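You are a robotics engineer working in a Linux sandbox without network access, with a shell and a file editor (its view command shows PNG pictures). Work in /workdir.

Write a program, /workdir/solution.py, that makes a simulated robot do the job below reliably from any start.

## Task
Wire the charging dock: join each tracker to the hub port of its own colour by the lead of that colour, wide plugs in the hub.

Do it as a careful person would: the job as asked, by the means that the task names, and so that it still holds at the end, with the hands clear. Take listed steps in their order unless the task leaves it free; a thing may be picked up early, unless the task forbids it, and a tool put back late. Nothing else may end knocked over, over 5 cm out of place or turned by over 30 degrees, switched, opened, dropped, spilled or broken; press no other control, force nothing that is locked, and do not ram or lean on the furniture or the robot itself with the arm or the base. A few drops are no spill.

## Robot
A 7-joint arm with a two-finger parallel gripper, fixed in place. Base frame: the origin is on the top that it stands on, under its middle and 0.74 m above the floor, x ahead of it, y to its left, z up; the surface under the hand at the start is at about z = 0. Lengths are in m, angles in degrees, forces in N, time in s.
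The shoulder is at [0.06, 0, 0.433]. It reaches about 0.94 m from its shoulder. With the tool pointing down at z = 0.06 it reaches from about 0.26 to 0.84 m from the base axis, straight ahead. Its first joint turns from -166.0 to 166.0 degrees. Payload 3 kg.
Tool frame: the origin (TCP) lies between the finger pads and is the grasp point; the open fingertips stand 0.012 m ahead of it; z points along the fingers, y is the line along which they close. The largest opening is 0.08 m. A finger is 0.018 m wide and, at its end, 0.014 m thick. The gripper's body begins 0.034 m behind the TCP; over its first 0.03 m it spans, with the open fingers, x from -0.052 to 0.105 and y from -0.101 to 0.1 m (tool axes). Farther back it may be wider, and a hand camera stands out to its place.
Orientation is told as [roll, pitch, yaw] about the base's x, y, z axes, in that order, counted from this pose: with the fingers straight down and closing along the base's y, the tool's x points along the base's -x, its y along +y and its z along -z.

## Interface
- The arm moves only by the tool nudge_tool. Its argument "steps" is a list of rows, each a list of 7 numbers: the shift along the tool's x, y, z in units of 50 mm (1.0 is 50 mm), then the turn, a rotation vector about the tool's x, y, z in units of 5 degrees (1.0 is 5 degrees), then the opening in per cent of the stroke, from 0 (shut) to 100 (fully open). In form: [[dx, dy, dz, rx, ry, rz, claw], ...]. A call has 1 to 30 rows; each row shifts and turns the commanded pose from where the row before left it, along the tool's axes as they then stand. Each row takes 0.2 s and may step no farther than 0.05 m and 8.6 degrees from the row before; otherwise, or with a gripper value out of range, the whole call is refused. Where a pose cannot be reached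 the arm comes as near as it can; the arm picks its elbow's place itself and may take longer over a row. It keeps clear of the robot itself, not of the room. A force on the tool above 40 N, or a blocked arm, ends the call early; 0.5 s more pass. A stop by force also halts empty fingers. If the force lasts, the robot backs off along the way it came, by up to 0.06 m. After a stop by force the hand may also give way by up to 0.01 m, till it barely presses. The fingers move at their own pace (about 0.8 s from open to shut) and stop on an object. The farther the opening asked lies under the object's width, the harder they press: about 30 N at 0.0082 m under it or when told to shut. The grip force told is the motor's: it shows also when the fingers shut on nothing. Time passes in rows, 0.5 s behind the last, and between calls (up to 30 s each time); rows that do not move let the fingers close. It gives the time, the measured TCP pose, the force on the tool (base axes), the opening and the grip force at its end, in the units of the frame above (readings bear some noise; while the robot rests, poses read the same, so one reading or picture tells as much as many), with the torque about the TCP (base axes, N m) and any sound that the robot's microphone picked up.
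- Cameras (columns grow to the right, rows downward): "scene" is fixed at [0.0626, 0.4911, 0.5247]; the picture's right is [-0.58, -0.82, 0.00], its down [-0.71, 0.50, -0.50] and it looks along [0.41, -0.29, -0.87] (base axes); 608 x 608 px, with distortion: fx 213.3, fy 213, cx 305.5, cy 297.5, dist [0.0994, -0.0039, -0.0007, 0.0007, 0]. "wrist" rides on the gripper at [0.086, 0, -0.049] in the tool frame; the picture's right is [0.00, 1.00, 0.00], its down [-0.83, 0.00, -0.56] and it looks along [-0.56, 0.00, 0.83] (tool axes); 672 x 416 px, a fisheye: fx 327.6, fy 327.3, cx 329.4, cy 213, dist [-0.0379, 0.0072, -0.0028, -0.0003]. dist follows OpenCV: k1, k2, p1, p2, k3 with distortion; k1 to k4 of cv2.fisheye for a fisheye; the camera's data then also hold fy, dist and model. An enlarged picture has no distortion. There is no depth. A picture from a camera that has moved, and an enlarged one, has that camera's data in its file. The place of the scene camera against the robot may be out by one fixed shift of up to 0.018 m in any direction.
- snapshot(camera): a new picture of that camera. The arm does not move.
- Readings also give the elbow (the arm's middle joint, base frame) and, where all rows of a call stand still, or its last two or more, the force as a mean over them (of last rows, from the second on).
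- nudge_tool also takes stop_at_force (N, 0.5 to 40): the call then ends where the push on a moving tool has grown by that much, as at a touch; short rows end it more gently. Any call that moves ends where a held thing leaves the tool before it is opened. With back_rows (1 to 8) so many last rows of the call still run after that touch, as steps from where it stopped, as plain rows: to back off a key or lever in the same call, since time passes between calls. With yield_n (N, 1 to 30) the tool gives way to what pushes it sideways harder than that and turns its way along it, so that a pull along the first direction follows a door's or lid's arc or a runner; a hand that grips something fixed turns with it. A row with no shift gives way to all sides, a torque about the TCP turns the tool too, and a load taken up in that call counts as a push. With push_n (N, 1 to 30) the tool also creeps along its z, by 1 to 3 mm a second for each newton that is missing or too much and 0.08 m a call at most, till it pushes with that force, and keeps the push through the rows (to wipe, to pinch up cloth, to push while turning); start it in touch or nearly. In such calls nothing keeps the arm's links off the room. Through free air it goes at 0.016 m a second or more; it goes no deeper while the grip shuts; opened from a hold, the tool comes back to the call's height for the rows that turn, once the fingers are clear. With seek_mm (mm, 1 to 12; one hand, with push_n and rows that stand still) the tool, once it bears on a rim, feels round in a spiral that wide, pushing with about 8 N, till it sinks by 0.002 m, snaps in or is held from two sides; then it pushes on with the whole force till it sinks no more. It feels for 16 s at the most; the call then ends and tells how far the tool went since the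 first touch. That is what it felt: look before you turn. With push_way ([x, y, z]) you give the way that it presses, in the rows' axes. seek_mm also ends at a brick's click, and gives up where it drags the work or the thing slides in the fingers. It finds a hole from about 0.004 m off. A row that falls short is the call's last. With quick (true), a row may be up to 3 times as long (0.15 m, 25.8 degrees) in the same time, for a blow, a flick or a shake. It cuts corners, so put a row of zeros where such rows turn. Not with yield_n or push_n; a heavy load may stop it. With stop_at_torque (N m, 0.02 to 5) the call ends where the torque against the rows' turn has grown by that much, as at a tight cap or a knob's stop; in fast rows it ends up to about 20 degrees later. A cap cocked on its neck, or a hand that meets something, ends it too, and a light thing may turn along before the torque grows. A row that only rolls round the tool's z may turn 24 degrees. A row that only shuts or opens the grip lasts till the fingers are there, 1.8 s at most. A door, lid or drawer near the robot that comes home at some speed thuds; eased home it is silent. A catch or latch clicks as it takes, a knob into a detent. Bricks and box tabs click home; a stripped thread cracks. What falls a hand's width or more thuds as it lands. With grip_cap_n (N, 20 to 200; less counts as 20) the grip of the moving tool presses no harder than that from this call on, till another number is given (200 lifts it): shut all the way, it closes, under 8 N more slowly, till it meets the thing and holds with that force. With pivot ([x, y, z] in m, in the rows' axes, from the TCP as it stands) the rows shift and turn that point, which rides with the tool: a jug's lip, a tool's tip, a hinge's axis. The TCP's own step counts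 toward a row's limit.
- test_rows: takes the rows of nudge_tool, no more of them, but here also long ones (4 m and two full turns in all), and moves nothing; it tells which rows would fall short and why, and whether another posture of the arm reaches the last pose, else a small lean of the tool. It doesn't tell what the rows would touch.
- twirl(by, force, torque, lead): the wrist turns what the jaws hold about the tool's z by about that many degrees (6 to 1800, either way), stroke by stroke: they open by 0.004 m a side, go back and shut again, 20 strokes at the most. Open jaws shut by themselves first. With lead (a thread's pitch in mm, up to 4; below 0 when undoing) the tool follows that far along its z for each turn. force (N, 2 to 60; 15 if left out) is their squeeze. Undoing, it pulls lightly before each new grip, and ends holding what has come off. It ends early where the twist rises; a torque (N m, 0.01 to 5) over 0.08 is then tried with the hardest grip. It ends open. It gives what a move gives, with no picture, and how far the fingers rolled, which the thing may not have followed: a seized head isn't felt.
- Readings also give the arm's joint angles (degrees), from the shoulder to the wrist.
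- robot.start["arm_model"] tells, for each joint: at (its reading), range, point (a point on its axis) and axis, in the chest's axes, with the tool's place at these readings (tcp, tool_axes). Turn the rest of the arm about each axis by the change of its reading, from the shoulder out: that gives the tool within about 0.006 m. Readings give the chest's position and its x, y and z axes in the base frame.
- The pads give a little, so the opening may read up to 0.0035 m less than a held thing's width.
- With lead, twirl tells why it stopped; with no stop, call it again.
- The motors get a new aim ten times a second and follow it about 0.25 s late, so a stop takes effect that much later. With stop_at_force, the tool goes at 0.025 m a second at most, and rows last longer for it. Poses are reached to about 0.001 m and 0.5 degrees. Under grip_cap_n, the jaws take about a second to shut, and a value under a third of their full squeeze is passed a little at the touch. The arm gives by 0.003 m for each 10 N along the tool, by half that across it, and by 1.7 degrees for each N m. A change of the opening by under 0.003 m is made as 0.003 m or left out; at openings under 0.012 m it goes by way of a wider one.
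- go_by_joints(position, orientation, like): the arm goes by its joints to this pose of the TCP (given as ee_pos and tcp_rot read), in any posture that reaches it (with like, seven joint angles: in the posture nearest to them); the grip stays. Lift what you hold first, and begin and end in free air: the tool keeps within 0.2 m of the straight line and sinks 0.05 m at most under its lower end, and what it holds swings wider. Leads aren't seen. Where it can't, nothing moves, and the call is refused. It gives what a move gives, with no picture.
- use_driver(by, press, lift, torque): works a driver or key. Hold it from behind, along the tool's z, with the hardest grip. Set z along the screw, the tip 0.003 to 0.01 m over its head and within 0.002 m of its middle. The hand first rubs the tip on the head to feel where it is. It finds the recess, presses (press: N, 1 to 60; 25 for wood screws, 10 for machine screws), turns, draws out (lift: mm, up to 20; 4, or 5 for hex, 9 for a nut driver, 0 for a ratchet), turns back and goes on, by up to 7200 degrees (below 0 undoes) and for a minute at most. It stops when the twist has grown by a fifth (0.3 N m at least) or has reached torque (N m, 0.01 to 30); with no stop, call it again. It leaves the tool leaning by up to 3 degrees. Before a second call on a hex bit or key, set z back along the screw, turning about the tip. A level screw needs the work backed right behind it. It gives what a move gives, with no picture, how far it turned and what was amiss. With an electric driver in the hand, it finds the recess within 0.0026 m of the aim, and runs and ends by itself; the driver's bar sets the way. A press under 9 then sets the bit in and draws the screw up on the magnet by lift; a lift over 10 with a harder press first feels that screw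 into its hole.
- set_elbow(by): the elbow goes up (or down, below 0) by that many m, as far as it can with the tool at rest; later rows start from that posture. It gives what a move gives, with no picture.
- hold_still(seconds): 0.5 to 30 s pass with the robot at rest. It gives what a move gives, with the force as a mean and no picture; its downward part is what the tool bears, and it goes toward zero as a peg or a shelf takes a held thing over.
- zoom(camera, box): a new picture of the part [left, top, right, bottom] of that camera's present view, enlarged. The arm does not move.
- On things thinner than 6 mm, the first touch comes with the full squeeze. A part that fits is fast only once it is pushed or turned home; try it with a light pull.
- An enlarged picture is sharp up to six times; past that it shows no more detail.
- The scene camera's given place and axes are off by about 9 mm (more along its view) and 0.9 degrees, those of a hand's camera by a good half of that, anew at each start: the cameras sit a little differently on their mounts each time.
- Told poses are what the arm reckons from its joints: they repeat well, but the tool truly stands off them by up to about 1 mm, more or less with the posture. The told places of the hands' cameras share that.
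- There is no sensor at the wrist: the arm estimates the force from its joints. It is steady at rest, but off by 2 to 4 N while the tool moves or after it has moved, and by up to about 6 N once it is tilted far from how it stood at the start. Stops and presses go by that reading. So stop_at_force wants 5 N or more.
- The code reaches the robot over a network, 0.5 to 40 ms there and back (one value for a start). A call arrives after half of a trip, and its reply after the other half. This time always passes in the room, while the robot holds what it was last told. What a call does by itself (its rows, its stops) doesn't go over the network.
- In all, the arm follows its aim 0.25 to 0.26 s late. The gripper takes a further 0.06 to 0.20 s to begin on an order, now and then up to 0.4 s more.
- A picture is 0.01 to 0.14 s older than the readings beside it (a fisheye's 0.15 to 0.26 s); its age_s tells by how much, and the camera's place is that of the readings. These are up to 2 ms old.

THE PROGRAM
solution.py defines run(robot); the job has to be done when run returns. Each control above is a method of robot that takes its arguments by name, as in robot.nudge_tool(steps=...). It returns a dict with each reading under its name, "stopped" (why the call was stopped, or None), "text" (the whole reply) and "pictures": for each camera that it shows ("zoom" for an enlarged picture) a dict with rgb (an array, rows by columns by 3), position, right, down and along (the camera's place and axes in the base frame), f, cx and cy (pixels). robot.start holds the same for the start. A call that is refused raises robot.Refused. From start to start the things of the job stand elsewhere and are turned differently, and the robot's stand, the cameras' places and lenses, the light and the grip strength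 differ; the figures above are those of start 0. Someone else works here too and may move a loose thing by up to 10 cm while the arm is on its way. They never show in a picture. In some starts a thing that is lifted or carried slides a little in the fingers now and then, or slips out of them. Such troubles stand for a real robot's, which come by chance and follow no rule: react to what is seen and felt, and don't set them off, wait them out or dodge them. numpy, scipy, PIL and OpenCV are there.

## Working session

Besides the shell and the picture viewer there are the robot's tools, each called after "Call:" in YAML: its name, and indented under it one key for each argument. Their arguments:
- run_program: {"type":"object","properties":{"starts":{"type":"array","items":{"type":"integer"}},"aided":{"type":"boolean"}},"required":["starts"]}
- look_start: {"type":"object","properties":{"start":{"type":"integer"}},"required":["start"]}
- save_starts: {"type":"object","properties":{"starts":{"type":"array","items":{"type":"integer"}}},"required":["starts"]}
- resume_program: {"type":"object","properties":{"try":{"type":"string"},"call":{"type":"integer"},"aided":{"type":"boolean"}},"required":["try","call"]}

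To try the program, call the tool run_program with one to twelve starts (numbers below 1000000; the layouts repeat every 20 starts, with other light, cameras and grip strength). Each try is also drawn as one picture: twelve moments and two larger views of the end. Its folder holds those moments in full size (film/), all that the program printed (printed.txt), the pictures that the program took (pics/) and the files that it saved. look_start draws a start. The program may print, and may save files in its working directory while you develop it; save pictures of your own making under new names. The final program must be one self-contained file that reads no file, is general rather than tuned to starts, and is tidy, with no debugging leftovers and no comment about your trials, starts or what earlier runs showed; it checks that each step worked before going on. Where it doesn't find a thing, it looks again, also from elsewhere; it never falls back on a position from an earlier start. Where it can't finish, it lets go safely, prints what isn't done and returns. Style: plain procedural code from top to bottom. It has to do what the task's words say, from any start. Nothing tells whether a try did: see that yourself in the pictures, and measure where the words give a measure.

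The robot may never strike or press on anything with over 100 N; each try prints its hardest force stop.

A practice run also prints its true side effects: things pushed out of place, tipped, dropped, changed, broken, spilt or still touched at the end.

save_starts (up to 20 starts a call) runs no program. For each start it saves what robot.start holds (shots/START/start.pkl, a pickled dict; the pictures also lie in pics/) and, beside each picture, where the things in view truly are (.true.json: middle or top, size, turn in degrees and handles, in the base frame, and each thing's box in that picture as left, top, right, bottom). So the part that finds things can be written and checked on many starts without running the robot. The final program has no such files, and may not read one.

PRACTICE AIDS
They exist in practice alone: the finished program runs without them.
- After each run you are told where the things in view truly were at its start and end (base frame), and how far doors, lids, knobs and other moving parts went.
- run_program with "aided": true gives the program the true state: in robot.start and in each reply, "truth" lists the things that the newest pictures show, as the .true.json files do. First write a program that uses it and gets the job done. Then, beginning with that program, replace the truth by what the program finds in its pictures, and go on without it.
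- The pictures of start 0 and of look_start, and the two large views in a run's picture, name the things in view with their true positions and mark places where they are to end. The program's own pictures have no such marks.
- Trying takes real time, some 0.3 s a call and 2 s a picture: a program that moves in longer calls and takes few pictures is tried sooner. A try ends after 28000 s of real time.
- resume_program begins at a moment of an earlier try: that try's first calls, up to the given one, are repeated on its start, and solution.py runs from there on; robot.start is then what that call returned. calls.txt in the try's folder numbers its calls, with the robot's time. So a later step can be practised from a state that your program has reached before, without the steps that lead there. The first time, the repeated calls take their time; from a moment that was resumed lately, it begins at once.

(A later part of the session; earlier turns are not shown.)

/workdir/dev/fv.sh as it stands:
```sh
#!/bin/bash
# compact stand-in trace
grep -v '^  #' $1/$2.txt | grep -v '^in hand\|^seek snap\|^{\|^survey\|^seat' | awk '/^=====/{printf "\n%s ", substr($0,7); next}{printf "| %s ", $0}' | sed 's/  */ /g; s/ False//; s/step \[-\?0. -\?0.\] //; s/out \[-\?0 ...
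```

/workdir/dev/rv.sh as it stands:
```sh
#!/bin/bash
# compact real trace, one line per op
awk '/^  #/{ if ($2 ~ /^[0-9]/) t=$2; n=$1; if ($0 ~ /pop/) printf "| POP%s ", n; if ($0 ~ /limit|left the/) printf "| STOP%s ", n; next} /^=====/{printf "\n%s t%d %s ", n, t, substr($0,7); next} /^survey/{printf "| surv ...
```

View /tmp/m.png

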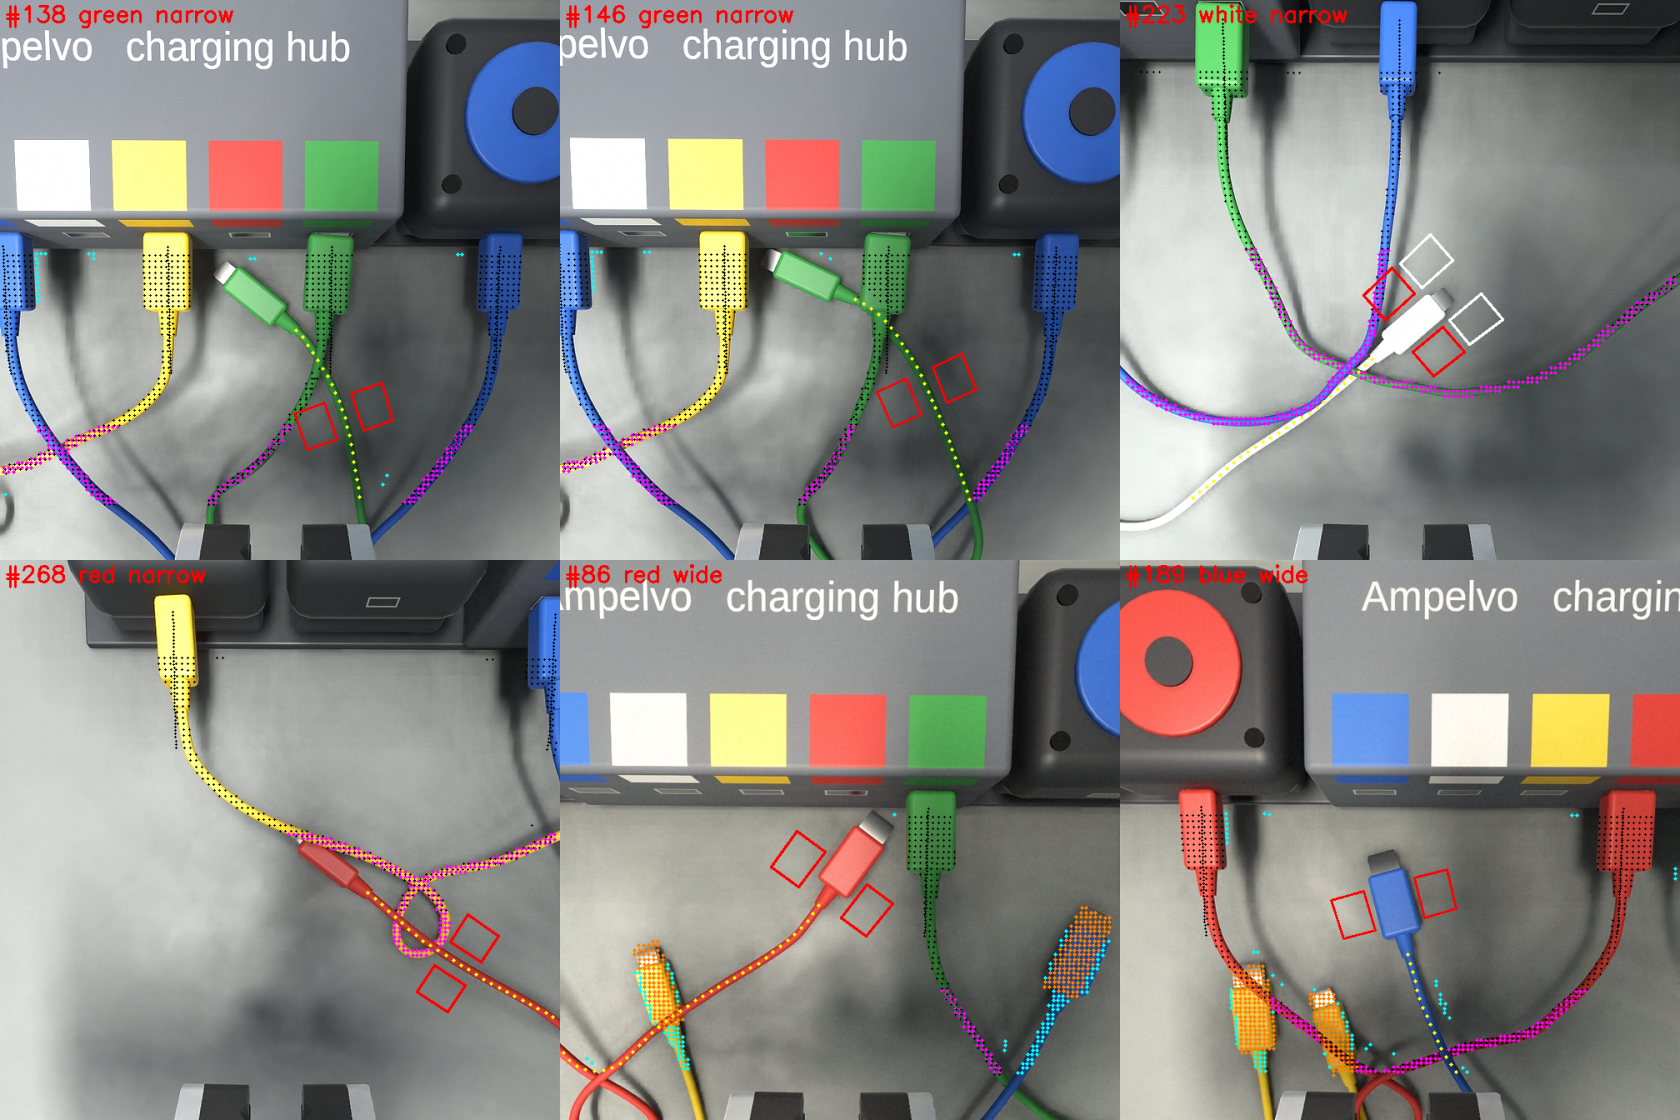

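```bash
cd /workdir; dev/fv.sh /tmp/f3 4; dev/fv.sh /tmp/f3 17; (LIMIT=900 nohup python3 dev/fake.py /tmp/f4 6 7 0 1 2 3 5 8 9 10 11 12 13 14 15 16 18 19 > /tmp/f4.log 2>&1 &)
```

```text
0 yellow narrow 1.0 [32.1 38.6] 12 -0.51 | grip body at 0 tilt 14 open 18 price 0.00 | [held] yellownarrow 
1 yellow wide 1.0 [101.6 57.1] -51 0.42 | grip body at 0 tilt 14 roll 8 open 22 price 0.24 | [held] yellowwide 
2 blue wide 1.0 [-98.2 43.6] 5 0.33 | grip body at 0 tilt 14 open 22 price 0.00 | [held] bluewide 
3 blue narrow 0.98 [-157.3 29.1] -39 -0.34 | grip body at 0 tilt 25 turn 10 roll 4 open 22 price 0.29 | [held] bluenarrow 
4 white wide 0.94 [-242.9 20.8] -18 0.36 | grip any at 0 tilt 30 roll 4 open 22 price 3.42 | [held] whitewide | put down [-185. 80.] 17 
5 white wide 0.95 [-183.4 79. ] 29 0.45 | grip collar at -23 tilt 7 open 12 run-in -2 price 0.50 | [held] whitewide 
6 white narrow 0.79 [-169.2 31.4] -44 -0.03 | grip body at 0 tilt 25 turn 10 roll 4 open 22 price 0.29 | take failed 5.1 
7 white narrow 0.91 [-165.4 29.3] -44 -0.14 | grip body at 0 tilt 14 roll 11 open 18 price 1.90 | [held] whitenarrow | seek 2.6 None | [held] whitenarrow | press False False 0.0045 [0.008178357221259844, -0.5788988072584609, -0.46
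8 white narrow proud | [held] whitenarrow | press False 0.0045 [-0.09178983325991324, -0.43959842963523993, -0.3639357841975024] 
9 white narrow proud | [held] whitenarrow | press True 0.0043 [-0.6463112852491996, -2.1335376948155953, -1.0237496460812425] 
10 green wide 1.0 [-34. 78.5] -25 0.31 | grip body at 0 tilt 14 open 22 price 0.00 | [held] greenwide 
11 green narrow 1.0 [-119.8 74. ] -26 -0.41 | grip body at 1 tilt 35 open 18 run-in 21 price 3.54 | [pop] ('blue', 'narrow') | take failed 25.3 
12 green narrow 1.0 [-121.4 72.4] -29 -0.51 | grip body at 0 tilt 25 turn 10 open 22 price 1.73 | [held] greennarrow 
13 blue narrow 0.99 [-112.8 24.8] -29 -0.37 | grip body at 0 tilt 25 roll 4 open 18 price 0.17 | [held] bluenarrow | seek 2.3 None | [held] bluenarrow | press False False 0.0043 [-0.042026526551281786, -1.1199162925897892, -0.5130
14 blue narrow proud | [held] bluenarrow | press False 0.0045 [0.04020425004057273, -0.23570395882756293, -0.15439036080829568] 
15 blue narrow proud | [held] bluenarrow | press True 0.0044 [0.5544551616889988, -0.20863740240166484, 0.6065046809298065] 
16 red narrow 1.0 [122.8 46.9] -22 -0.51 | grip body at 0 tilt 25 open 18 price 0.05 | [held] rednarrow 
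17 red wide 1.0 [203.5 20.3] 8 0.45 | grip cord at -36 tilt 7 open 12 out [-8. 59.] price 3.91 | [held] red1 | put down [220. 120.] 17 
18 red wide 1.0 [244.8 126. ] 50 0.44 | grip collar at -23 tilt 7 open 12 run-in -2 price 0.50 | [held] redwide | All five leads are plugged in. 


0 yellow narrow 1.0 [54. 99.6] -8 -0.44 | grip body at 0 tilt 14 open 18 price 0.00 | [held] yellownarrow 
1 yellow wide 0.98 [119.1 89.4] -86 0.42 | grip body at 0 tilt 14 roll 8 open 22 price 0.24 | [held] yellowwide 
2 blue wide 1.0 [-104.5 53.1] 1 0.44 | grip body at 0 tilt 14 open 22 price 0.00 | [held] bluewide 
3 blue narrow 0.99 [-163. 43.] -52 -0.33 | grip body at 0 tilt 25 turn 10 roll 4 open 22 price 0.29 | [held] bluenarrow 
4 white wide 0.95 [-242.5 33.2] -19 0.44 | grip collar at -23 tilt 7 open 12 run-in -2 price 0.50 | [held] whitewide 
5 white narrow 0.86 [-175.6 39.9] -48 -0.1 | grip body at 0 tilt 25 turn 10 roll 4 open 22 price 0.29 | [held] whitenarrow | seek 2.6 None | [held] whitenarrow | press False False 0.0045 [-0.0021876424798856677, -0.549795053271769
6 white narrow proud | [held] whitenarrow | press False 0.0044 [0.46487943694055656, -2.5585367677162916, -0.9820607662493949] 
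7 white narrow proud | [held] whitenarrow | press True 0.0044 [0.298803880150927, 1.3626321759477806, -0.6746765315183126] 
8 green narrow 1.0 [-62.6 19.5] 6 -0.53 | grip body at 0 tilt 25 open 18 price 0.05 | [held] greennarrow 
9 red narrow 1.0 [167.4 94.4] 27 -0.48 | grip collar at -23 tilt 7 open 12 run-in -2 out [-5. 11.] price 0.50 | [held] rednarrow 
10 red wide 1.0 [222.7 120.9] 60 0.44 | grip collar at -23 tilt 7 open 12 run-in -2 price 0.50 | [held] redwide | seek 2.0 None | press False False 0.0046 [4.87971085351929, -1.3177125236862208, -2.3987009950203375] 
11 red wide proud | [pop] ('red', 'wide') | [held] redwide | press False 0.0042 [0.1035529630308342, 0.09568064685029914, 0.09667442311992552] 
12 red wide 0.74 [-46.5 22.1] -47 True -0.17 | grip cord at -72 tilt 7 turn 4 open 12 out [42. 43.] price 6.73 | [held] | take failed 2.3 0 
13 red wide 0.74 [-46.4 23.4] -47 True -0.15 | grip cord at -24 tilt 20 turn 22 open 18 out [44. 41.] price 8.08 | take failed 26.2 
14 red wide 0.74 [-46.3 23.5] -47 True -0.17 | grip cord at -24 tilt 20 turn 22 open 18 out [44. 41.] price 9.46 | take failed 25.4 
15 green wide 0.81 [-25. 30.7] 51 0.19 | grip cord at -16 tilt 20 turn -22 open 18 out [-47. 37.] price 4.14 | [held] green0 | put down [-50. 80.] 52 
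16 green wide 1.0 [-64.2 87.3] 54 0.31 | grip body at 0 tilt 25 open 22 price 0.05 | [held] greenwide 
17 red wide 0.6 [-16.1 54.4] -53 0.08 | grip any at 20 tilt 7 turn -15 roll 11 open 28 price 4.77 | [held] redwide | put down [ 40. 170.] -34 
18 red wide 0.57 [ 9.3 155.6] -119 0.03 | grip cord at -16 tilt 7 turn 36 open 18 out [ 55. -25.] price 4.15 refused 3 | [held] | take failed 0.0 0 
19 red wide 0.0 [-50.6 137.8] -88 0.0 | grip cord at -68 tilt 7 turn 4 open 12 out [60. -0.] price 6.04 | [held] red1 | take failed 0.0 0 
20 red wide 0.65 [ -8.5 138.3] -97 0.1 | grip collar at -23 tilt 7 open 22 run-in 36 out [52. -7.] price 4.27 | [held] redwide | put down [190. 120.] 0 
21 red wide 1.0 [210.4 114. ] 51 0.44 | grip collar at -23 tilt 7 open 22 run-in 35 price 1.04 | [held] redwide | All five leads are plugged in. 
```

Call:
run_program:
  starts: [44,47,50]
  aided: true

```text
start 44: the program ran to its end; ended at 759 s after 438 calls; force stops 2, the hardest at 46 N; side effects: none; picture: runs/015_start44/film.png
truly, at the start (base frame, m): red lead middle [0.579, 0.437, 0.002]; wide red plug middle [0.579, 0.333, 0.005], turned 163.0 degrees; narrow red plug middle [0.522, 0.352, 0.005], turned 163.0 degrees; yellow lead middle [0.419, 0.416, 0.004]; wide yellow plug middle [0.467, 0.322, 0.005], turned -168.0 degrees; narrow yellow plug middle [0.408, 0.316, 0.005], turned -172.0 degrees; green lead middle [0.355, 0.471, 0.004]; wide green plug middle [0.347, 0.373, 0.005], turned 155.0 degrees; narrow green plug middle [0.292, 0.385, 0.005], turned 160.0 degrees; blue lead middle [0.236, 0.417, 0.002]; wide blue plug middle [0.274, 0.32, 0.005], turned -176.0 degrees; narrow blue plug middle [0.214, 0.317, 0.005], turned -176.0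 degrees; white lead middle [0.136, 0.4, 0.002]; wide white plug middle [0.132, 0.296, 0.005], turned 161.0 degrees; narrow white plug middle [0.076, 0.317, 0.005], turned 161.0 degrees; cooler middle [-0.059, 0.443, 0.053], turned -180.0 degrees
truly, at the end (base frame, m): red lead middle [0.418, 0.363, 0.027]; wide red plug middle [0.346, 0.285, 0.034], turned -179.0 degrees; narrow red plug middle [0.493, 0.286, 0.034], turned -178.0 degrees; yellow lead middle [0.451, 0.348, 0.017]; wide yellow plug middle [0.375, 0.285, 0.034], turned 179.0 degrees; narrow yellow plug middle [0.561, 0.287, 0.034], turned -168.0 degrees; green lead middle [0.223, 0.393, 0.014]; wide green plug middle [0.277, 0.384, 0.008], turned 9.0 degrees; narrow green plug middle [0.118, 0.287, 0.034], turned 165.0 degrees; blue lead middle [0.36, 0.394, 0.011]; wide blue plug middle [0.432, 0.285, 0.034], turned -176.0 degrees; narrow blue plug middle [0.255, 0.33, 0.005], turned 141.0 degrees; white lead middle [0.286, 0.367, 0.014]; wide white plug middle [0.402, 0.287, 0.036], turned -174.0 degrees; narrow white plug middle [0.19, 0.289, 0.024], turned 168.0 degrees
Not done: these plugs are not in their ports: wide green, narrow yellow, narrow green, narrow blue
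real s 4462 cpu 124.4

start 47: the program ran to its end; ended at 432 s after 227 calls; force stops 0; side effects: none; picture: runs/015_start47/film.png
truly, at the start (base frame, m): red lead middle [0.495, 0.405, 0.002]; wide red plug middle [0.571, 0.344, 0.005], turned -152.0 degrees; narrow red plug middle [0.526, 0.301, 0.005], turned -147.0 degrees; yellow lead middle [0.453, 0.427, 0.004]; wide yellow plug middle [0.484, 0.326, 0.005], turned -178.0 degrees; narrow yellow plug middle [0.424, 0.329, 0.005], turned 179.0 degrees; green lead middle [0.354, 0.448, 0.002]; wide green plug middle [0.382, 0.348, 0.005], turned 179.0 degrees; narrow green plug middle [0.322, 0.35, 0.005], turned 179.0 degrees; blue lead middle [0.214, 0.466, 0.002]; wide blue plug middle [0.273, 0.38, 0.005], turned -163.0 degrees; narrow blue plug middle [0.215, 0.363, 0.005], turned -163.0 degrees; white lead middle [0.17, 0.402, 0.002]; wide white plug middle [0.203, 0.297, 0.005], turned 165.0 degrees; narrow white plug middle [0.145, 0.314, 0.005], turned 165.0 degrees; cooler middle [-0.058, 0.443, 0.053], turned 180.0 degrees
truly, at the end (base frame, m): red lead middle [0.421, 0.362, 0.02]; wide red plug middle [0.346, 0.284, 0.034], turned -180.0 degrees; narrow red plug middle [0.493, 0.286, 0.034], turned -179.0 degrees; yellow lead middle [0.471, 0.355, 0.019]; wide yellow plug middle [0.376, 0.285, 0.034], turned 178.0 degrees; narrow yellow plug middle [0.565, 0.286, 0.034], turned -179.0 degrees; green lead middle [0.224, 0.367, 0.02]; wide green plug middle [0.317, 0.285, 0.034], turned -180.0 degrees; narrow green plug middle [0.114, 0.286, 0.034], turned 179.0 degrees; blue lead middle [0.342, 0.374, 0.017]; wide blue plug middle [0.433, 0.285, 0.034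], turned -178.0 degrees; narrow blue plug middle [0.258, 0.286, 0.034], turned 179.0 degrees; white lead middle [0.291, 0.365, 0.019]; wide white plug middle [0.404, 0.285, 0.034], turned -179.0 degrees; narrow white plug middle [0.186, 0.286, 0.034], turned 177.0 degrees
All five leads are plugged in.
real s 2643 cpu 70.1

start 50: the program ran to its end; ended at 778 s after 379 calls; force stops 0; side effects: none; picture: runs/015_start50/film.png
truly, at the start (base frame, m): red lead middle [0.599, 0.448, 0.002]; wide red plug middle [0.572, 0.347, 0.005], turned 148.0 degrees; narrow red plug middle [0.522, 0.38, 0.005], turned 148.0 degrees; yellow lead middle [0.457, 0.48, 0.002]; wide yellow plug middle [0.467, 0.376, 0.005], turned 169.0 degrees; narrow yellow plug middle [0.408, 0.389, 0.005], turned 169.0 degrees; green lead middle [0.366, 0.363, 0.003]; wide green plug middle [0.442, 0.295, 0.005], turned 169.0 degrees; narrow green plug middle [0.383, 0.308, 0.005], turned 169.0 degrees; blue lead middle [0.329, 0.463, 0.002]; wide blue plug middle [0.344, 0.36, 0.005], turned 171.0 degrees; narrow blue plug middle [0.285, 0.37, 0.005], turned 171.0 degrees; white lead middle [0.08, 0.46, 0.002]; wide white plug middle [0.131, 0.369, 0.005], turned -167.0 degrees; narrow white plug middle [0.072, 0.357, 0.005], turned -167.0 degrees
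truly, at the end (base frame, m): red lead middle [0.497, 0.394, 0.017]; wide red plug middle [0.608, 0.4, 0.008], turned 172.0 degrees; narrow red plug middle [0.493, 0.286, 0.034], turned -179.0 degrees; yellow lead middle [0.472, 0.357, 0.025]; wide yellow plug middle [0.375, 0.285, 0.034], turned 179.0 degrees; narrow yellow plug middle [0.564, 0.286, 0.034], turned -177.0 degrees; green lead middle [0.199, 0.362, 0.018]; wide green plug middle [0.317, 0.284, 0.034], turned -180.0 degrees; narrow green plug middle [0.113, 0.286, 0.034], turned 179.0 degrees; blue lead middle [0.343, 0.373, 0.015]; wide blue plug middle [0.433, 0.285, 0.034], turned -180.0 degrees; narrow blue plug middle [0.257, 0.286, 0.034], turned 180.0 degrees; white lead middle [0.295, 0.367, 0.023]; wide white plug middle [0.404, 0.284, 0.034], turned -180.0 degrees; narrow white plug middle [0.186, 0.286, 0.034], turned 177.0 degrees; cooler middle [-0.058, 0.443, 0.053], turned 180.0 degrees
Not done: these plugs are not in their ports: wide red
real s 4902 cpu 97.3
```

```bash
cd /workdir; cat /tmp/f4.log; for r in runs/015_start44; do echo $r; dev/rv.sh $r 520 | tail -n +2; done
```

```text
7 OK   ops 11 pops 1 t 261 hard 8 cpu 274
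0 OK   ops 11 pops 1 t 270 hard 9 cpu 255
6 FAIL wn  ops 52 pops 4 t 918 hard 21 cpu 855
1 OK   ops 14 pops 1 t 311 hard 0 cpu 383
2 OK   ops 25 pops 6 t 544 hard 21 cpu 528
3 OK   ops 25 pops 2 t 537 hard 44 cpu 596
5 OK   ops 26 pops 4 t 586 hard 21 cpu 517
8 OK   ops 24 pops 3 t 527 hard 15 cpu 487
9 FAIL gw  ops 41 pops 4 t 905 hard 12 cpu 738
10 OK   ops 39 pops 6 t 746 hard 13 cpu 802
11 OK   ops 16 pops 0 t 349 hard 0 cpu 272
12 OK   ops 14 pops 1 t 327 hard 17 cpu 364
13 OK   ops 18 pops 1 t 384 hard 44 cpu 431
14 OK   ops 14 pops 0 t 305 hard 8 cpu 188
15 OK   ops 21 pops 1 t 399 hard 8 cpu 384
16 OK   ops 29 pops 3 t 577 hard 36 cpu 505
18 OK   ops 14 pops 0 t 301 hard 0 cpu 246
19 FAIL rw rn bw ww  ops 50 pops 11 t 914 hard 46 cpu 1324
runs/015_start44
#22 t28 yellow narrow 0.86 [32.6 42.7] 8 -0.24 | grip body at 0 tilt 14 open 18 price 0.00 | in hand narrow 0.74 [1.6 1.6 0. -13.4 0.] 0.86 [1.5 -2.6 2.8 -10.7 -68.6] | seek snap -4.0 [-0.0003, -0.0057, 0.0014] | seat yellow narrow 0.55 [0. -0.7 -0. 21.7 0.] 
#36 t54 yellow wide 0.95 [110.3 41.4] -31 0.37 | grip body at 0 tilt 14 roll 4 open 22 price 0.12 | in hand wide 0.88 [1.4 1.1 0. -19.7 0.] 0.81 [1.4 0.9 0.4 -13.9 -19.4] | seek 2.6 [-0.0003, -0.003, -0.0005] | seat yellow wide 0.78 [0.6 1.7 0. -33.3 0.] | seat yellow wide 0.78 [0.2 1.6 0. -27.9 0.] 
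#52 t83 yellow wide proud | press True True 0.0051 [-5.5, 31.9, 0.4] | seat yellow wide 0.63 [-0.1 -0.3 0. -10.8 0.] 
#65 t101 blue wide 0.96 [-101.7 48.1] 4 0.46 | grip body at 0 tilt 14 open 22 price 0.00 | in hand wide 0.88 [1.7 1.7 -0. -4.9 0.] 0.88 [1.7 1.8 -0.1 -7.4 -11.3] | seek snap -0.9 [-0.0003, -0.0075, 0.001] | seat blue wide 0.76 [-0.6 -1.8 0. 8.7 0.] 
#80 t129 blue narrow 0.9 [-150.9 41.1] -47 -0.31 | grip body at 0 tilt 25 turn 10 roll 4 open 22 price 0.29 | in hand narrow 0.87 [1.6 -2.1 -0. -16.1 0.] 0.9 [1.5 -3.7 2. -15.7 -19.8] | seek 0.5 [0.0003, -0.0037, 0.0039] | press True False 0.0051 [0.0, -0.1, -0.2] | seat blue narrow 0.62 [0.2 -2. 0. -27.7 0.] 
#97 t173 white wide 0.98 [-243.4 24.2] -19 0.31 | grip any at 0 tilt 30 roll 4 open 22 price 3.42 | put down [-185. 80.] 17 | STOP#103 
#109 t188 white wide 0.99 [-244.7 22.] -23 0.32 | grip any at 0 tilt 30 roll 4 open 22 price 3.42 | put down [-185. 60.] 17 
#120 t205 white wide 0.8 [-183.8 60.8] 16 0.29 | grip collar at -23 tilt 7 open 12 run-in -2 price 0.63 | in hand wide 1.03 [1. 1.2 -0. -47.5 0.] 0.91 [1. -0.4 0.7 -38.7 -100.2] | in hand narrow 0.86 [3. 1.2 0. 21.6 0.] 0.89 [2.6 -3.3 2.3 12.6 -213.7] | seek 3.7 [-0.0008, -0.0025, -0.002] | press True True 0.0051 [1.8, 32.7, 0.9] | seat white wide 0.97 [-0.2 -1.5 0. 2. 0.] 
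#140 t253 white narrow 0.86 [-190.7 66.5] -57 -0.46 | grip body at 0 tilt 25 roll 4 open 18 price 0.17 | in hand narrow 1.08 [1.9 -0.6 -0. -8.3 0.] 1.08 [1.9 -0.7 -0.6 -4.6 -57.] | seek snap -1.9 [0.0004, -0.0062, 0.0022] | seat white narrow 0.96 [0.1 -2.1 0. 2.2 0.] 
#154 t280 green narrow 0.75 [-60.3 119.8] -65 -0.26 | grip body at 0 tilt 14 open 18 out [17. 8.] price 4.08 | take failed 3.3 0.0125 
#162 t294 green narrow 0.86 [-60.4 118.7] -66 -0.43 | grip body at 1 tilt 35 open 18 out [14. 6.] price 4.20 | in hand narrow 0.96 [0.9 -0.9 0. -38.7 0.] 0.95 [0.8 -2. 2.6 -39.5 30.1] | seek snap -2.3 [0.0, -0.0059, 0.0016] | seat green narrow 0.74 [0.1 -1.8 0. -45.6 0.] 
#180 t324 green wide 0.74 [66.7 97.3] 91 0.24 | grip body at 0 tilt 25 turn -10 roll -4 open 26 run-in 30 price 7.71 | STOP#187 | survey 
#197 t351 green wide 0.77 [53.1 108.5] 68 0.14 | grip cord at -36 tilt 7 turn 45 open 18 out [-59. 12.] price 4.37 | put down [-125. 170.] 34 
#212 t379 green wide 0.77 [-114. 221.7] 114 True -0.1 | grip any at 0 tilt 7 open 15 price 3.30 | put down [-110. 170.] 34 
#223 t399 green wide 0.78 [-102.1 176.6] 53 0.3 | grip body at 0 tilt 25 turn 10 open 26 price 0.23 | take failed 0.2 0.0086 
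#231 t413 red narrow 0.92 [145.5 79.6] -17 -0.45 | grip body at 0 tilt 14 open 18 out [5. 15.] price 0.00 | in hand narrow 0.83 [1.9 0.2 0. -9.5 0.] 0.84 [1.8 -2.2 1.7 -5.9 -44.2] | seek snap -1.7 [-0.0003, -0.005, 0.0011] | seat red narrow 0.64 [-0.2 -1.8 0. 14.5 0.] 
#246 t436 red wide 0.95 [201.6 59.] 6 0.35 | grip collar at -23 tilt 7 open 12 run-in -2 price 0.50 | in hand wide 0.85 [1.3 -6.5 0. -18.7 0.] 0.86 [1.3 -5.8 -0.2 -18.2 -56.9] | seek 1.2 [0.0004, -0.0032, 0.0004] | seat red wide 0.86 [-0.3 1. 0. 5.5 0.] | seat red wide 0.86 [-0.5 1.2 0. 2.1 0.] 
#262 t475 red wide proud | press True 0.0051 [-2.7, 0.5, 1.7] | seat red wide 0.73 [-0.3 -2. 0. -3.5 0.] 
#274 t490 green wide 0.78 [-99.2 181.9] 63 -0.3 | grip collar at -23 tilt 7 open 12 run-in -2 price 0.85 | in hand wide 0.43 [2.3 8. -0. 38.5 0.] 0.6 [2.7 12.2 -2.4 20.9 -134.5] | put down [-185. 145.] 0 
#288 t512 green wide 0.68 [-162. 148.1] -21 True -0.08 | grip any at 10 tilt 7 open 15 price 3.41 | put down [-200. 100.] 0 
#299 t533 green wide 0.72 [-179.7 104.4] 16 -0.19 | grip collar at -23 tilt 7 open 22 run-in 12 out [-3. 10.] price 1.28 | take failed 2.6 0.0082 
#308 t546 green wide 0.73 [-176.9 124.5] 2 -0.45 | grip cord at -40 tilt 7 turn -105 open 12 out [39. 45.] price 4.13 | put down [-110. 170.] 34 
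#321 t568 green wide 0.78 [-116.3 157.9] -9 -0.28 | grip collar at -24 tilt 7 turn 8 open 25 run-in 24 price 1.18 | in hand wide 0.41 [-1.4 8.2 0. -20.6 0.] 0.43 [-1.1 10.1 -2.2 -3.2 -24.6] | put down [-155. 170.] 17 
#337 t591 green wide 0.76 [-115.5 157.5] -14 0.17 | grip collar at -23 tilt 7 open 12 run-in -2 price 0.83 | in hand wide 0.43 [2.5 9.1 -0. -5.1 0.] 0.63 [2.3 11.7 -4.2 -16.1 -253.1] | in hand wide 0.48 [-0.3 2.2 0. 30.6 0.] 0.53 [-0.1 4.4 -1.7 32.9 97.7] | put down [-50. 80.] 52 
#354 t617 green wide 0.84 [-56.4 77.4] 45 0.36 | grip any at 0 tilt 7 roll -8 open 22 price 3.36 | take failed 0.1 0.0168 
#362 t629 green wide 0.83 [-56.8 78.8] 45 0.33 | grip collar at -24 tilt 7 turn -8 open 25 run-in 24 out [-37. 37.] price 3.27 | take failed 0.6 0.016 
#371 t642 green wide 0.76 [-69.7 89.7] 35 0.47 | grip collar at -23 tilt 7 open 22 run-in 24 out [-31. 43.] price 4.89 | take failed 0.5 0.0168 
#380 t656 green wide 0.69 [-80.4 104.8] 26 0.26 | grip any at 10 tilt 7 open 22 price 5.71 | take failed -0.2 0.0168 
#388 t669 green wide 0.7 [-79.9 104.4] 28 0.24 | grip cord at -32 tilt 20 turn -77 open 12 out [-4. 60.] price 6.12 | take failed 3.0 0.0027 
#399 t688 green wide 0.69 [-78.5 142.4] 44 0.24 | grip collar at -23 tilt 7 open 12 run-in -2 out [-34. 34.] price 5.45 | in hand wide 0.44 [1.5 7.5 0. -3.1 0.] 0.53 [1.7 3.8 4. 12.8 119.5] | put down [-65. 60.] 34 
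#416 t717 green wide 0.96 [-69.4 92.] 19 0.37 | grip collar at -23 tilt 7 open 22 run-in 48 out [-17. 50.] price 3.42 | POP#422 | STOP#422 | take failed -0.3 0.0047 | STOP#425 | seat green narrow 0.14 [0.3 8.1 0. 50.4 0.] | seat white narrow 0.62 [-2.8 1.1 0. 65.2 0.] | POP#427 | seat blue narrow 0.01 [0.5 -0.1 0. 19.2 0.] | seat blue wide 0.88 [-1.6 -1.3 -0. 63.8 0.] | seat red wide 0.75 [-0.7 -1.5 0. 16.3 0.] | seat white wide 0.66 [-1.2 0.2 0. 92.7 0.] | seat yellow wide 0.58 [-0.3 -0.2 0. -32.6 0.] | seat red n
```

```bash
cd /workdir; for r in runs/015_start47 runs/015_start50; do echo $r; dev/rv.sh $r 400 | tail -n +2; done
```

```text
runs/015_start47
#22 t30 yellow narrow 0.9 [48.7 56.8] -1 -0.39 | grip body at 0 tilt 14 open 18 price 0.00 | in hand narrow 0.84 [1.1 -0.7 0. 3.3 0.] 0.81 [1.2 -1.6 0.3 1.3 -90.9] | seek snap -2.1 [-0.0001, -0.0056, 0.0012] | seat yellow narrow 0.62 [0.3 -1.3 0. 17.6 0.] 
#36 t52 yellow wide 0.93 [105.4 62.2] -56 0.33 | grip body at 0 tilt 14 roll 8 open 22 price 0.24 | in hand wide 0.87 [1. -0.4 -0. -4.2 0.] 0.87 [1. 0.5 -1.1 -5.9 -6.] | seek snap -0.5 [-0.0009, -0.0065, 0.0021] | seat yellow wide 0.79 [-0.5 -0.2 0. 27.1 0.] 
#50 t84 blue wide 0.98 [-102.4 108.8] 17 0.47 | grip body at 0 tilt 14 open 22 price 0.00 | in hand wide 0.71 [1.2 0.3 -0. 7. 0.] 0.84 [1.1 1.9 -2.5 4.7 1.5] | seek 4.3 [-0.0001, -0.0054, -0.0012] | press True True 0.0039 [-2.1, 29.0, -0.5] | seat blue wide 0.85 [-0.2 -0.9 -0. 2.7 0.] 
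#69 t117 blue narrow 0.9 [-142.5 75.3] -52 -0.3 | grip body at 0 tilt 14 roll 4 open 18 price 0.12 | in hand narrow 0.85 [0.8 -1. 0. -5.4 0.] 0.85 [0.8 -1. 0.1 -4.9 -0.9] | seek snap -1.5 [-0.0009, -0.0055, 0.0011] | seat blue narrow 0.72 [-0.2 -1.1 0. 7.6 0.] 
#83 t146 white wide 0.98 [-173. 26.3] -15 0.35 | grip collar at -23 tilt 7 open 12 run-in -1 price 0.50 | in hand wide 0.99 [1.1 -1.2 0. 9.7 0.] 1.03 [1. -1.4 -0.7 -7.3 -144.] | in hand narrow 0.83 [-0.3 -0.9 -0. -90. 0.] 0.78 [1.2 -10.2 8.2 -63.3 -163.8] | seek snap -1.5 [-0.0006, -0.0064, 0.0014] | seat white wide 0.96 [0.3 -1.2 -0. 1.1 0.] 
#101 t176 white narrow 0.83 [-194.7 43.4] -67 -0.43 | grip body at 0 tilt 14 roll 11 open 18 price 0.33 | in hand narrow 0.94 [1.1 -1.5 0. -30.9 0.] 1.02 [1. -3.9 0.9 -27.4 -231.4] | seek snap -1.7 [-0.0005, -0.0055, 0.0005] | seat white narrow 0.96 [-0.4 -0.6 0. 19.5 0.] 
#115 t203 green narrow 0.98 [-53.2 77.8] -1 -0.39 | grip body at 0 tilt 25 open 18 price 0.05 | in hand narrow 0.93 [1.2 -0.1 0. -2.7 0.] 0.93 [1.2 0.4 -0.7 -1.7 -14.] | seek 1.2 [-0.0009, -0.0027, -0.0012] | press True True 0.0037 [-1.3, 29.6, -0.1] | seat green narrow 0.8 [-0. -1.1 -0. -17.9 0.] 
#134 t238 green wide 0.85 [-3.8 54.7] 57 0.17 | grip cord at -52 tilt 7 turn -4 open 12 out [-50. 32.] price 4.15 | put down [-95. 170.] 34 
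#149 t262 green wide 0.95 [-90.1 213.9] 72 0.23 | grip body at 0 tilt 14 open 22 price 0.00 | in hand wide 0.74 [0.9 1. -0. 9.2 0.] 0.83 [0.8 2.6 -2.5 9.3 -0.5] | seek snap 0.7 [-0.0003, -0.0094, -0.0017] | seat green wide 0.95 [-0.2 -1.4 0. 1.5 0.] 
#163 t288 red narrow 0.93 [151.5 28.5] 33 -0.36 | grip body at 0 tilt 25 roll -4 open 18 price 0.17 | in hand narrow 0.95 [1.4 -0.4 0. 6.4 0.] 0.95 [1.4 -0.6 0.4 3.5 8.9] | seek -5.9 [-0.0003, -0.0094, 0.0073] | in hand narrow 0.96 [-0.3 3.9 0. -5.1 0.] 0.96 [-0.3 4.2 -0.6 -7.9 -24.5] | seek -2.4 [-0.0014, -0.0059, 0.0006] | seat red narrow 0.25 [-2. -2.5 0. -24.7 0.] | survey 
#189 t354 red narrow 0.95 [112.2 24.] 6 -0.49 | grip body at 0 tilt 14 open 18 price 0.00 | in hand narrow 0.58 [1.1 0.2 0. 15.9 0.] 0.82 [1.2 0.6 1.8 5.9 -223.9] | seek snap -1.7 [0.0001, -0.0054, 0.0007] | seat red narrow 0.73 [-0.8 -1.4 0. 8.3 0.] 
#203 t378 red wide 0.96 [201.3 67.7] 40 0.48 | grip collar at -23 tilt 7 open 12 run-in -1 price 0.80 | in hand wide 0.85 [1. 0.9 0. -12.6 0.] 0.88 [0.9 2.4 -1.9 -8.8 -7.1] | seek 3.9 [-0.0009, -0.002, -0.0013] | press True True 0.0048 [0.0, 37.3, 0.5] | seat red wide 0.84 [-0.2 -1.3 0. 6. 0.] | seat green narrow 0.79 [0.2 -1.1 0. -20.6 0.] | seat white narrow 0.85 [1.1 -0.6 0. -49.8 0.] | seat bl

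runs/015_start50
#22 t28 blue wide 0.94 [-31.5 88.8] -9 0.35 | grip body at 0 tilt 14 open 22 out [2. 10.] price 0.00 | in hand wide 0.86 [-0.3 0.7 0. 2.6 0.] 0.85 [-0.2 0.3 0.5 2. 3.9] | seek snap -0.4 [0.0002, -0.0077, 0.0009] | seat blue wide 0.78 [0.4 -2.1 0. 4. 0.] 
#37 t52 blue narrow 0.95 [-88.1 93.5] -40 -0.51 | grip body at 0 tilt 14 open 18 price 0.00 | in hand narrow 0.76 [-0.4 0.7 -0. 0.5 0.] 0.84 [-0.4 -1.5 1. -3.8 -140.5] | seek 0.4 [-0.0019, -0.0035, -0.0005] | press True False 0.0042 [-1.4, -0.4, 4.1] | seat blue narrow 0.65 [0.4 -1. 0. -5.7 0.] 
#54 t84 green narrow 0.98 [8.9 45.4] -62 -0.54 | grip body at 0 tilt 14 roll 11 open 18 price 0.33 | in hand narrow 0.86 [-0.2 1.1 -0. -6.4 0.] 0.86 [-0.1 0.3 0.9 -8.3 -20.8] | seek 3.3 [0.0003, -0.0024, 0.0] | press True True 0.0045 [0.7, 27.2, 0.7] | seat green narrow 0.77 [0.3 -1.4 0. -16.8 0.] 
#75 t125 green wide 0.76 [12. 88.7] 33 0.24 | grip cord at -48 tilt 7 turn 64 open 12 out [-52. 30.] price 4.09 | put down [-110. 170.] 34 
#88 t149 green wide 0.97 [-111.9 168.1] 29 0.44 | grip body at 0 tilt 14 open 22 price 0.00 | in hand wide 0.86 [-0.2 0.7 -0. 4. 0.] 0.87 [-0.2 0.6 0.1 3.8 17.3] | seek snap -0.6 [0.0005, -0.0067, 0.0009] | seat green wide 0.89 [0.3 -1.9 -0. -0.7 0.] 
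#102 t173 red narrow 0.92 [146.6 107.9] -32 -0.44 | grip body at 0 tilt 14 open 18 price 0.00 | in hand narrow 0.81 [-0.3 1. -0. 1.5 0.] 0.81 [-0.2 -1.4 1.8 -1.3 -67.3] | seek snap -0.9 [0.0, -0.0058, 0.0008] | seat red narrow 0.61 [0.2 -1. 0. 12.9 0.] 
#116 t195 red wide 0.92 [196.2 67.] 18 0.49 | grip collar at -23 tilt 7 open 12 run-in -2 price 0.50 | in hand wide 0.91 [-0.8 0.9 0. -13.6 0.] 0.91 [-0.7 0.8 0.2 -14.4 -1.9] | seek 6.4 [-0.0004, -0.0003, -0.0022] | in hand wide 0.85 [0.4 0.7 0. 4.3 0.] 0.91 [0.4 -0.5 1.2 -0.9 72.4] | seek 6.6 [-0.0007, 0.0005, 0.0023] | put down [220. 120.] 17 
#138 t261 red wide 0.91 [226.1 116.3] 85 0.34 | grip collar at -23 tilt 7 open 12 run-in -2 price 0.50 | in hand wide 0.68 [-0.5 1.1 0. -2.6 0.] 0.9 [-0.4 0.9 0.8 -5. -45.3] | seek 6.5 [-0.0011, -0.0001, -0.0014] | in hand wide 0.9 [0.3 -0.3 -0. -6.5 0.] 0.92 [0.2 -0.9 0.5 -7.6 62.7] | seek 6.4 [0.001, 0.0004, -0.0011] | put down [205. 60.] 0 | survey 
#167 t340 red wide 0.92 [212.7 55.2] 45 0.35 | grip any at 0 tilt 7 roll -8 open 22 price 3.37 | put down [220. 100.] 17 
#178 t358 red wide 0.92 [220.8 92.5] 64 0.34 | grip collar at -24 tilt 7 turn 8 roll -3 open 15 run-in -2 price 0.92 | put down [205. 145.] 0 
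#193 t384 yellow narrow 0.85 [32.2 122.8] -12 -0.26 | grip body at -5 tilt 14 open 18 out [3. 15.] price 0.48 | in hand narrow 0.87 [-0.3 0.6 0. -1. 0.] 0.83 [-0.2 -2.5 3. -3.4 -34.9] | seek snap -1.7 [0.0006, -0.0054, 0.0012] | seat yellow narrow 0.55 [0.6 -0.6 0. 12.5 0.] 
#209 t414 yellow wide 0.86 [96.5 99.4] -75 0.33 | grip collar at -23 tilt 7 open 12 run-in -2 out [33. 9.] price 0.50 | in hand wide 0.9 [-0.1 1.8 -0. -1.2 0.] 0.9 [-0.1 1.4 0.4 -4.4 -3.5] | seek 4.3 [-0.0003, -0.0023, -0.0019] | press True True 0.0048 [0.8, 34.8, 1.1] | seat yellow wide 0.68 [-0.2 -1.8 0. 7.8 0.] 
#228 t459 white wide 0.7 [-241.8 95.7] 12 0.25 | grip cord at -20 tilt 7 open 12 out [-12. 59.] price 3.67 | put down [-230. 170.] 0 
#241 t477 white wide 0.82 [-217.8 166.5] 23 0.45 | grip collar at -23 tilt 7 open 12 run-in -2 price 0.50 | in hand wide 1.02 [-0.6 -0.2 -0. -8.6 0.] 0.99 [-0.5 -0.9 0.6 -10.9 -12.3] | in hand narrow 0.85 [1.7 -0.4 0. 81.7 0.] 0.85 [1.1 -6.8 5. 47.2 -156.5] | seek 2.6 [-0.0007, -0.0038, -0.0019] | press True True 0.0045 [0.3, 35.7, 0.3] | seat white wide 0.98 [0.8 -1.9 0. 0.6 0.] 
#261 t525 white narrow 0.83 [-267.7 99.] -85 -0.21 | grip body at 0 tilt 14 roll 8 open 18 run-in 11 price 1.29 | in hand narrow 0.91 [-0.3 4.6 0. -3.9 0.] 0.99 [-0.5 3.4 0.6 -10. -112.3] | seek snap 2.5 [-0.0002, -0.0069, -0.0003] | seat white narrow 0.96 [0.7 -1.4 0. -7.9 0.] 
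#276 t553 red wide 0.91 [190.7 91.6] 77 0.33 | grip any at 0 tilt 7 roll -8 open 22 price 3.66 | put down [205. 145.] 0 
#289 t575 red wide 0.79 [210.3 94.6] 11 0.43 | grip collar at -24 tilt 7 turn 8 open 15 run-in -2 price 0.84 | in hand wide 0.39 [-1.4 4.8 -0. -59.7 0.] 0.63 [-0.7 -0.4 4.9 -58. -63.4] | seek 9.2 [0.0018, 0.0014, 0.0007] | in hand wide 0.64 [-0.4 -0.4 -0. -0.5 0.] 0.65 [-0.6 0.3 -1.8 -7.7 -81.1] | seek 10.6 [-0.0008, 0.0011, 0.0011] | put down [190. 170.] 0 
#313 t644 red wide 0.78 [159.6 192.8] 22 0.2 | grip collar at -23 tilt 7 open 22 run-in 12 price 1.31 | take failed 2.9 0.0084 
#322 t659 red wide 0.79 [155.2 200.4] 30 -0.19 | grip collar at -23 tilt 7 open 22 run-in 36 price 3.22 | take failed 0.1 0.0081 
#331 t671 red wide 0.79 [156.7 200.4] 32 -0.17 | grip any at 20 tilt 7 turn 14 open 28 price 3.72 | put down [205. 145.] 0 
#342 t689 red wide 0.78 [203.2 147.8] 6 -0.36 | grip collar at -23 tilt 7 open 12 run-in -2 price 1.28 | in hand wide 0.42 [-2. 8.4 0. -58.9 0.] 0.53 [-1.8 9.7 -2.2 -58.7 -132.3] | put down [190. 100.] 0 
#357 t713 red wide 0.9 [191.3 98.9] -3 0.35 | grip collar at -23 tilt 7 open 22 run-in 12 price 0.99 | in hand wide 0.79 [-0.3 1.4 -0. -25.1 0.] 0.83 [-0.2 1.2 0.9 -29.4 -37.3] | seek 6.2 [0.0006, -0.0008, 0.0002] | in hand wide 0.91 [-0.3 -1. 0. 8.6 0.] 0.91 [-0.3 -1.7 0.9 6.6 4.8] | seek 6.6 [0.0012, 0.0001, -0.0009] | put down [235. 100.] 17 | Not done: these plugs are not in their ports: wide 
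```

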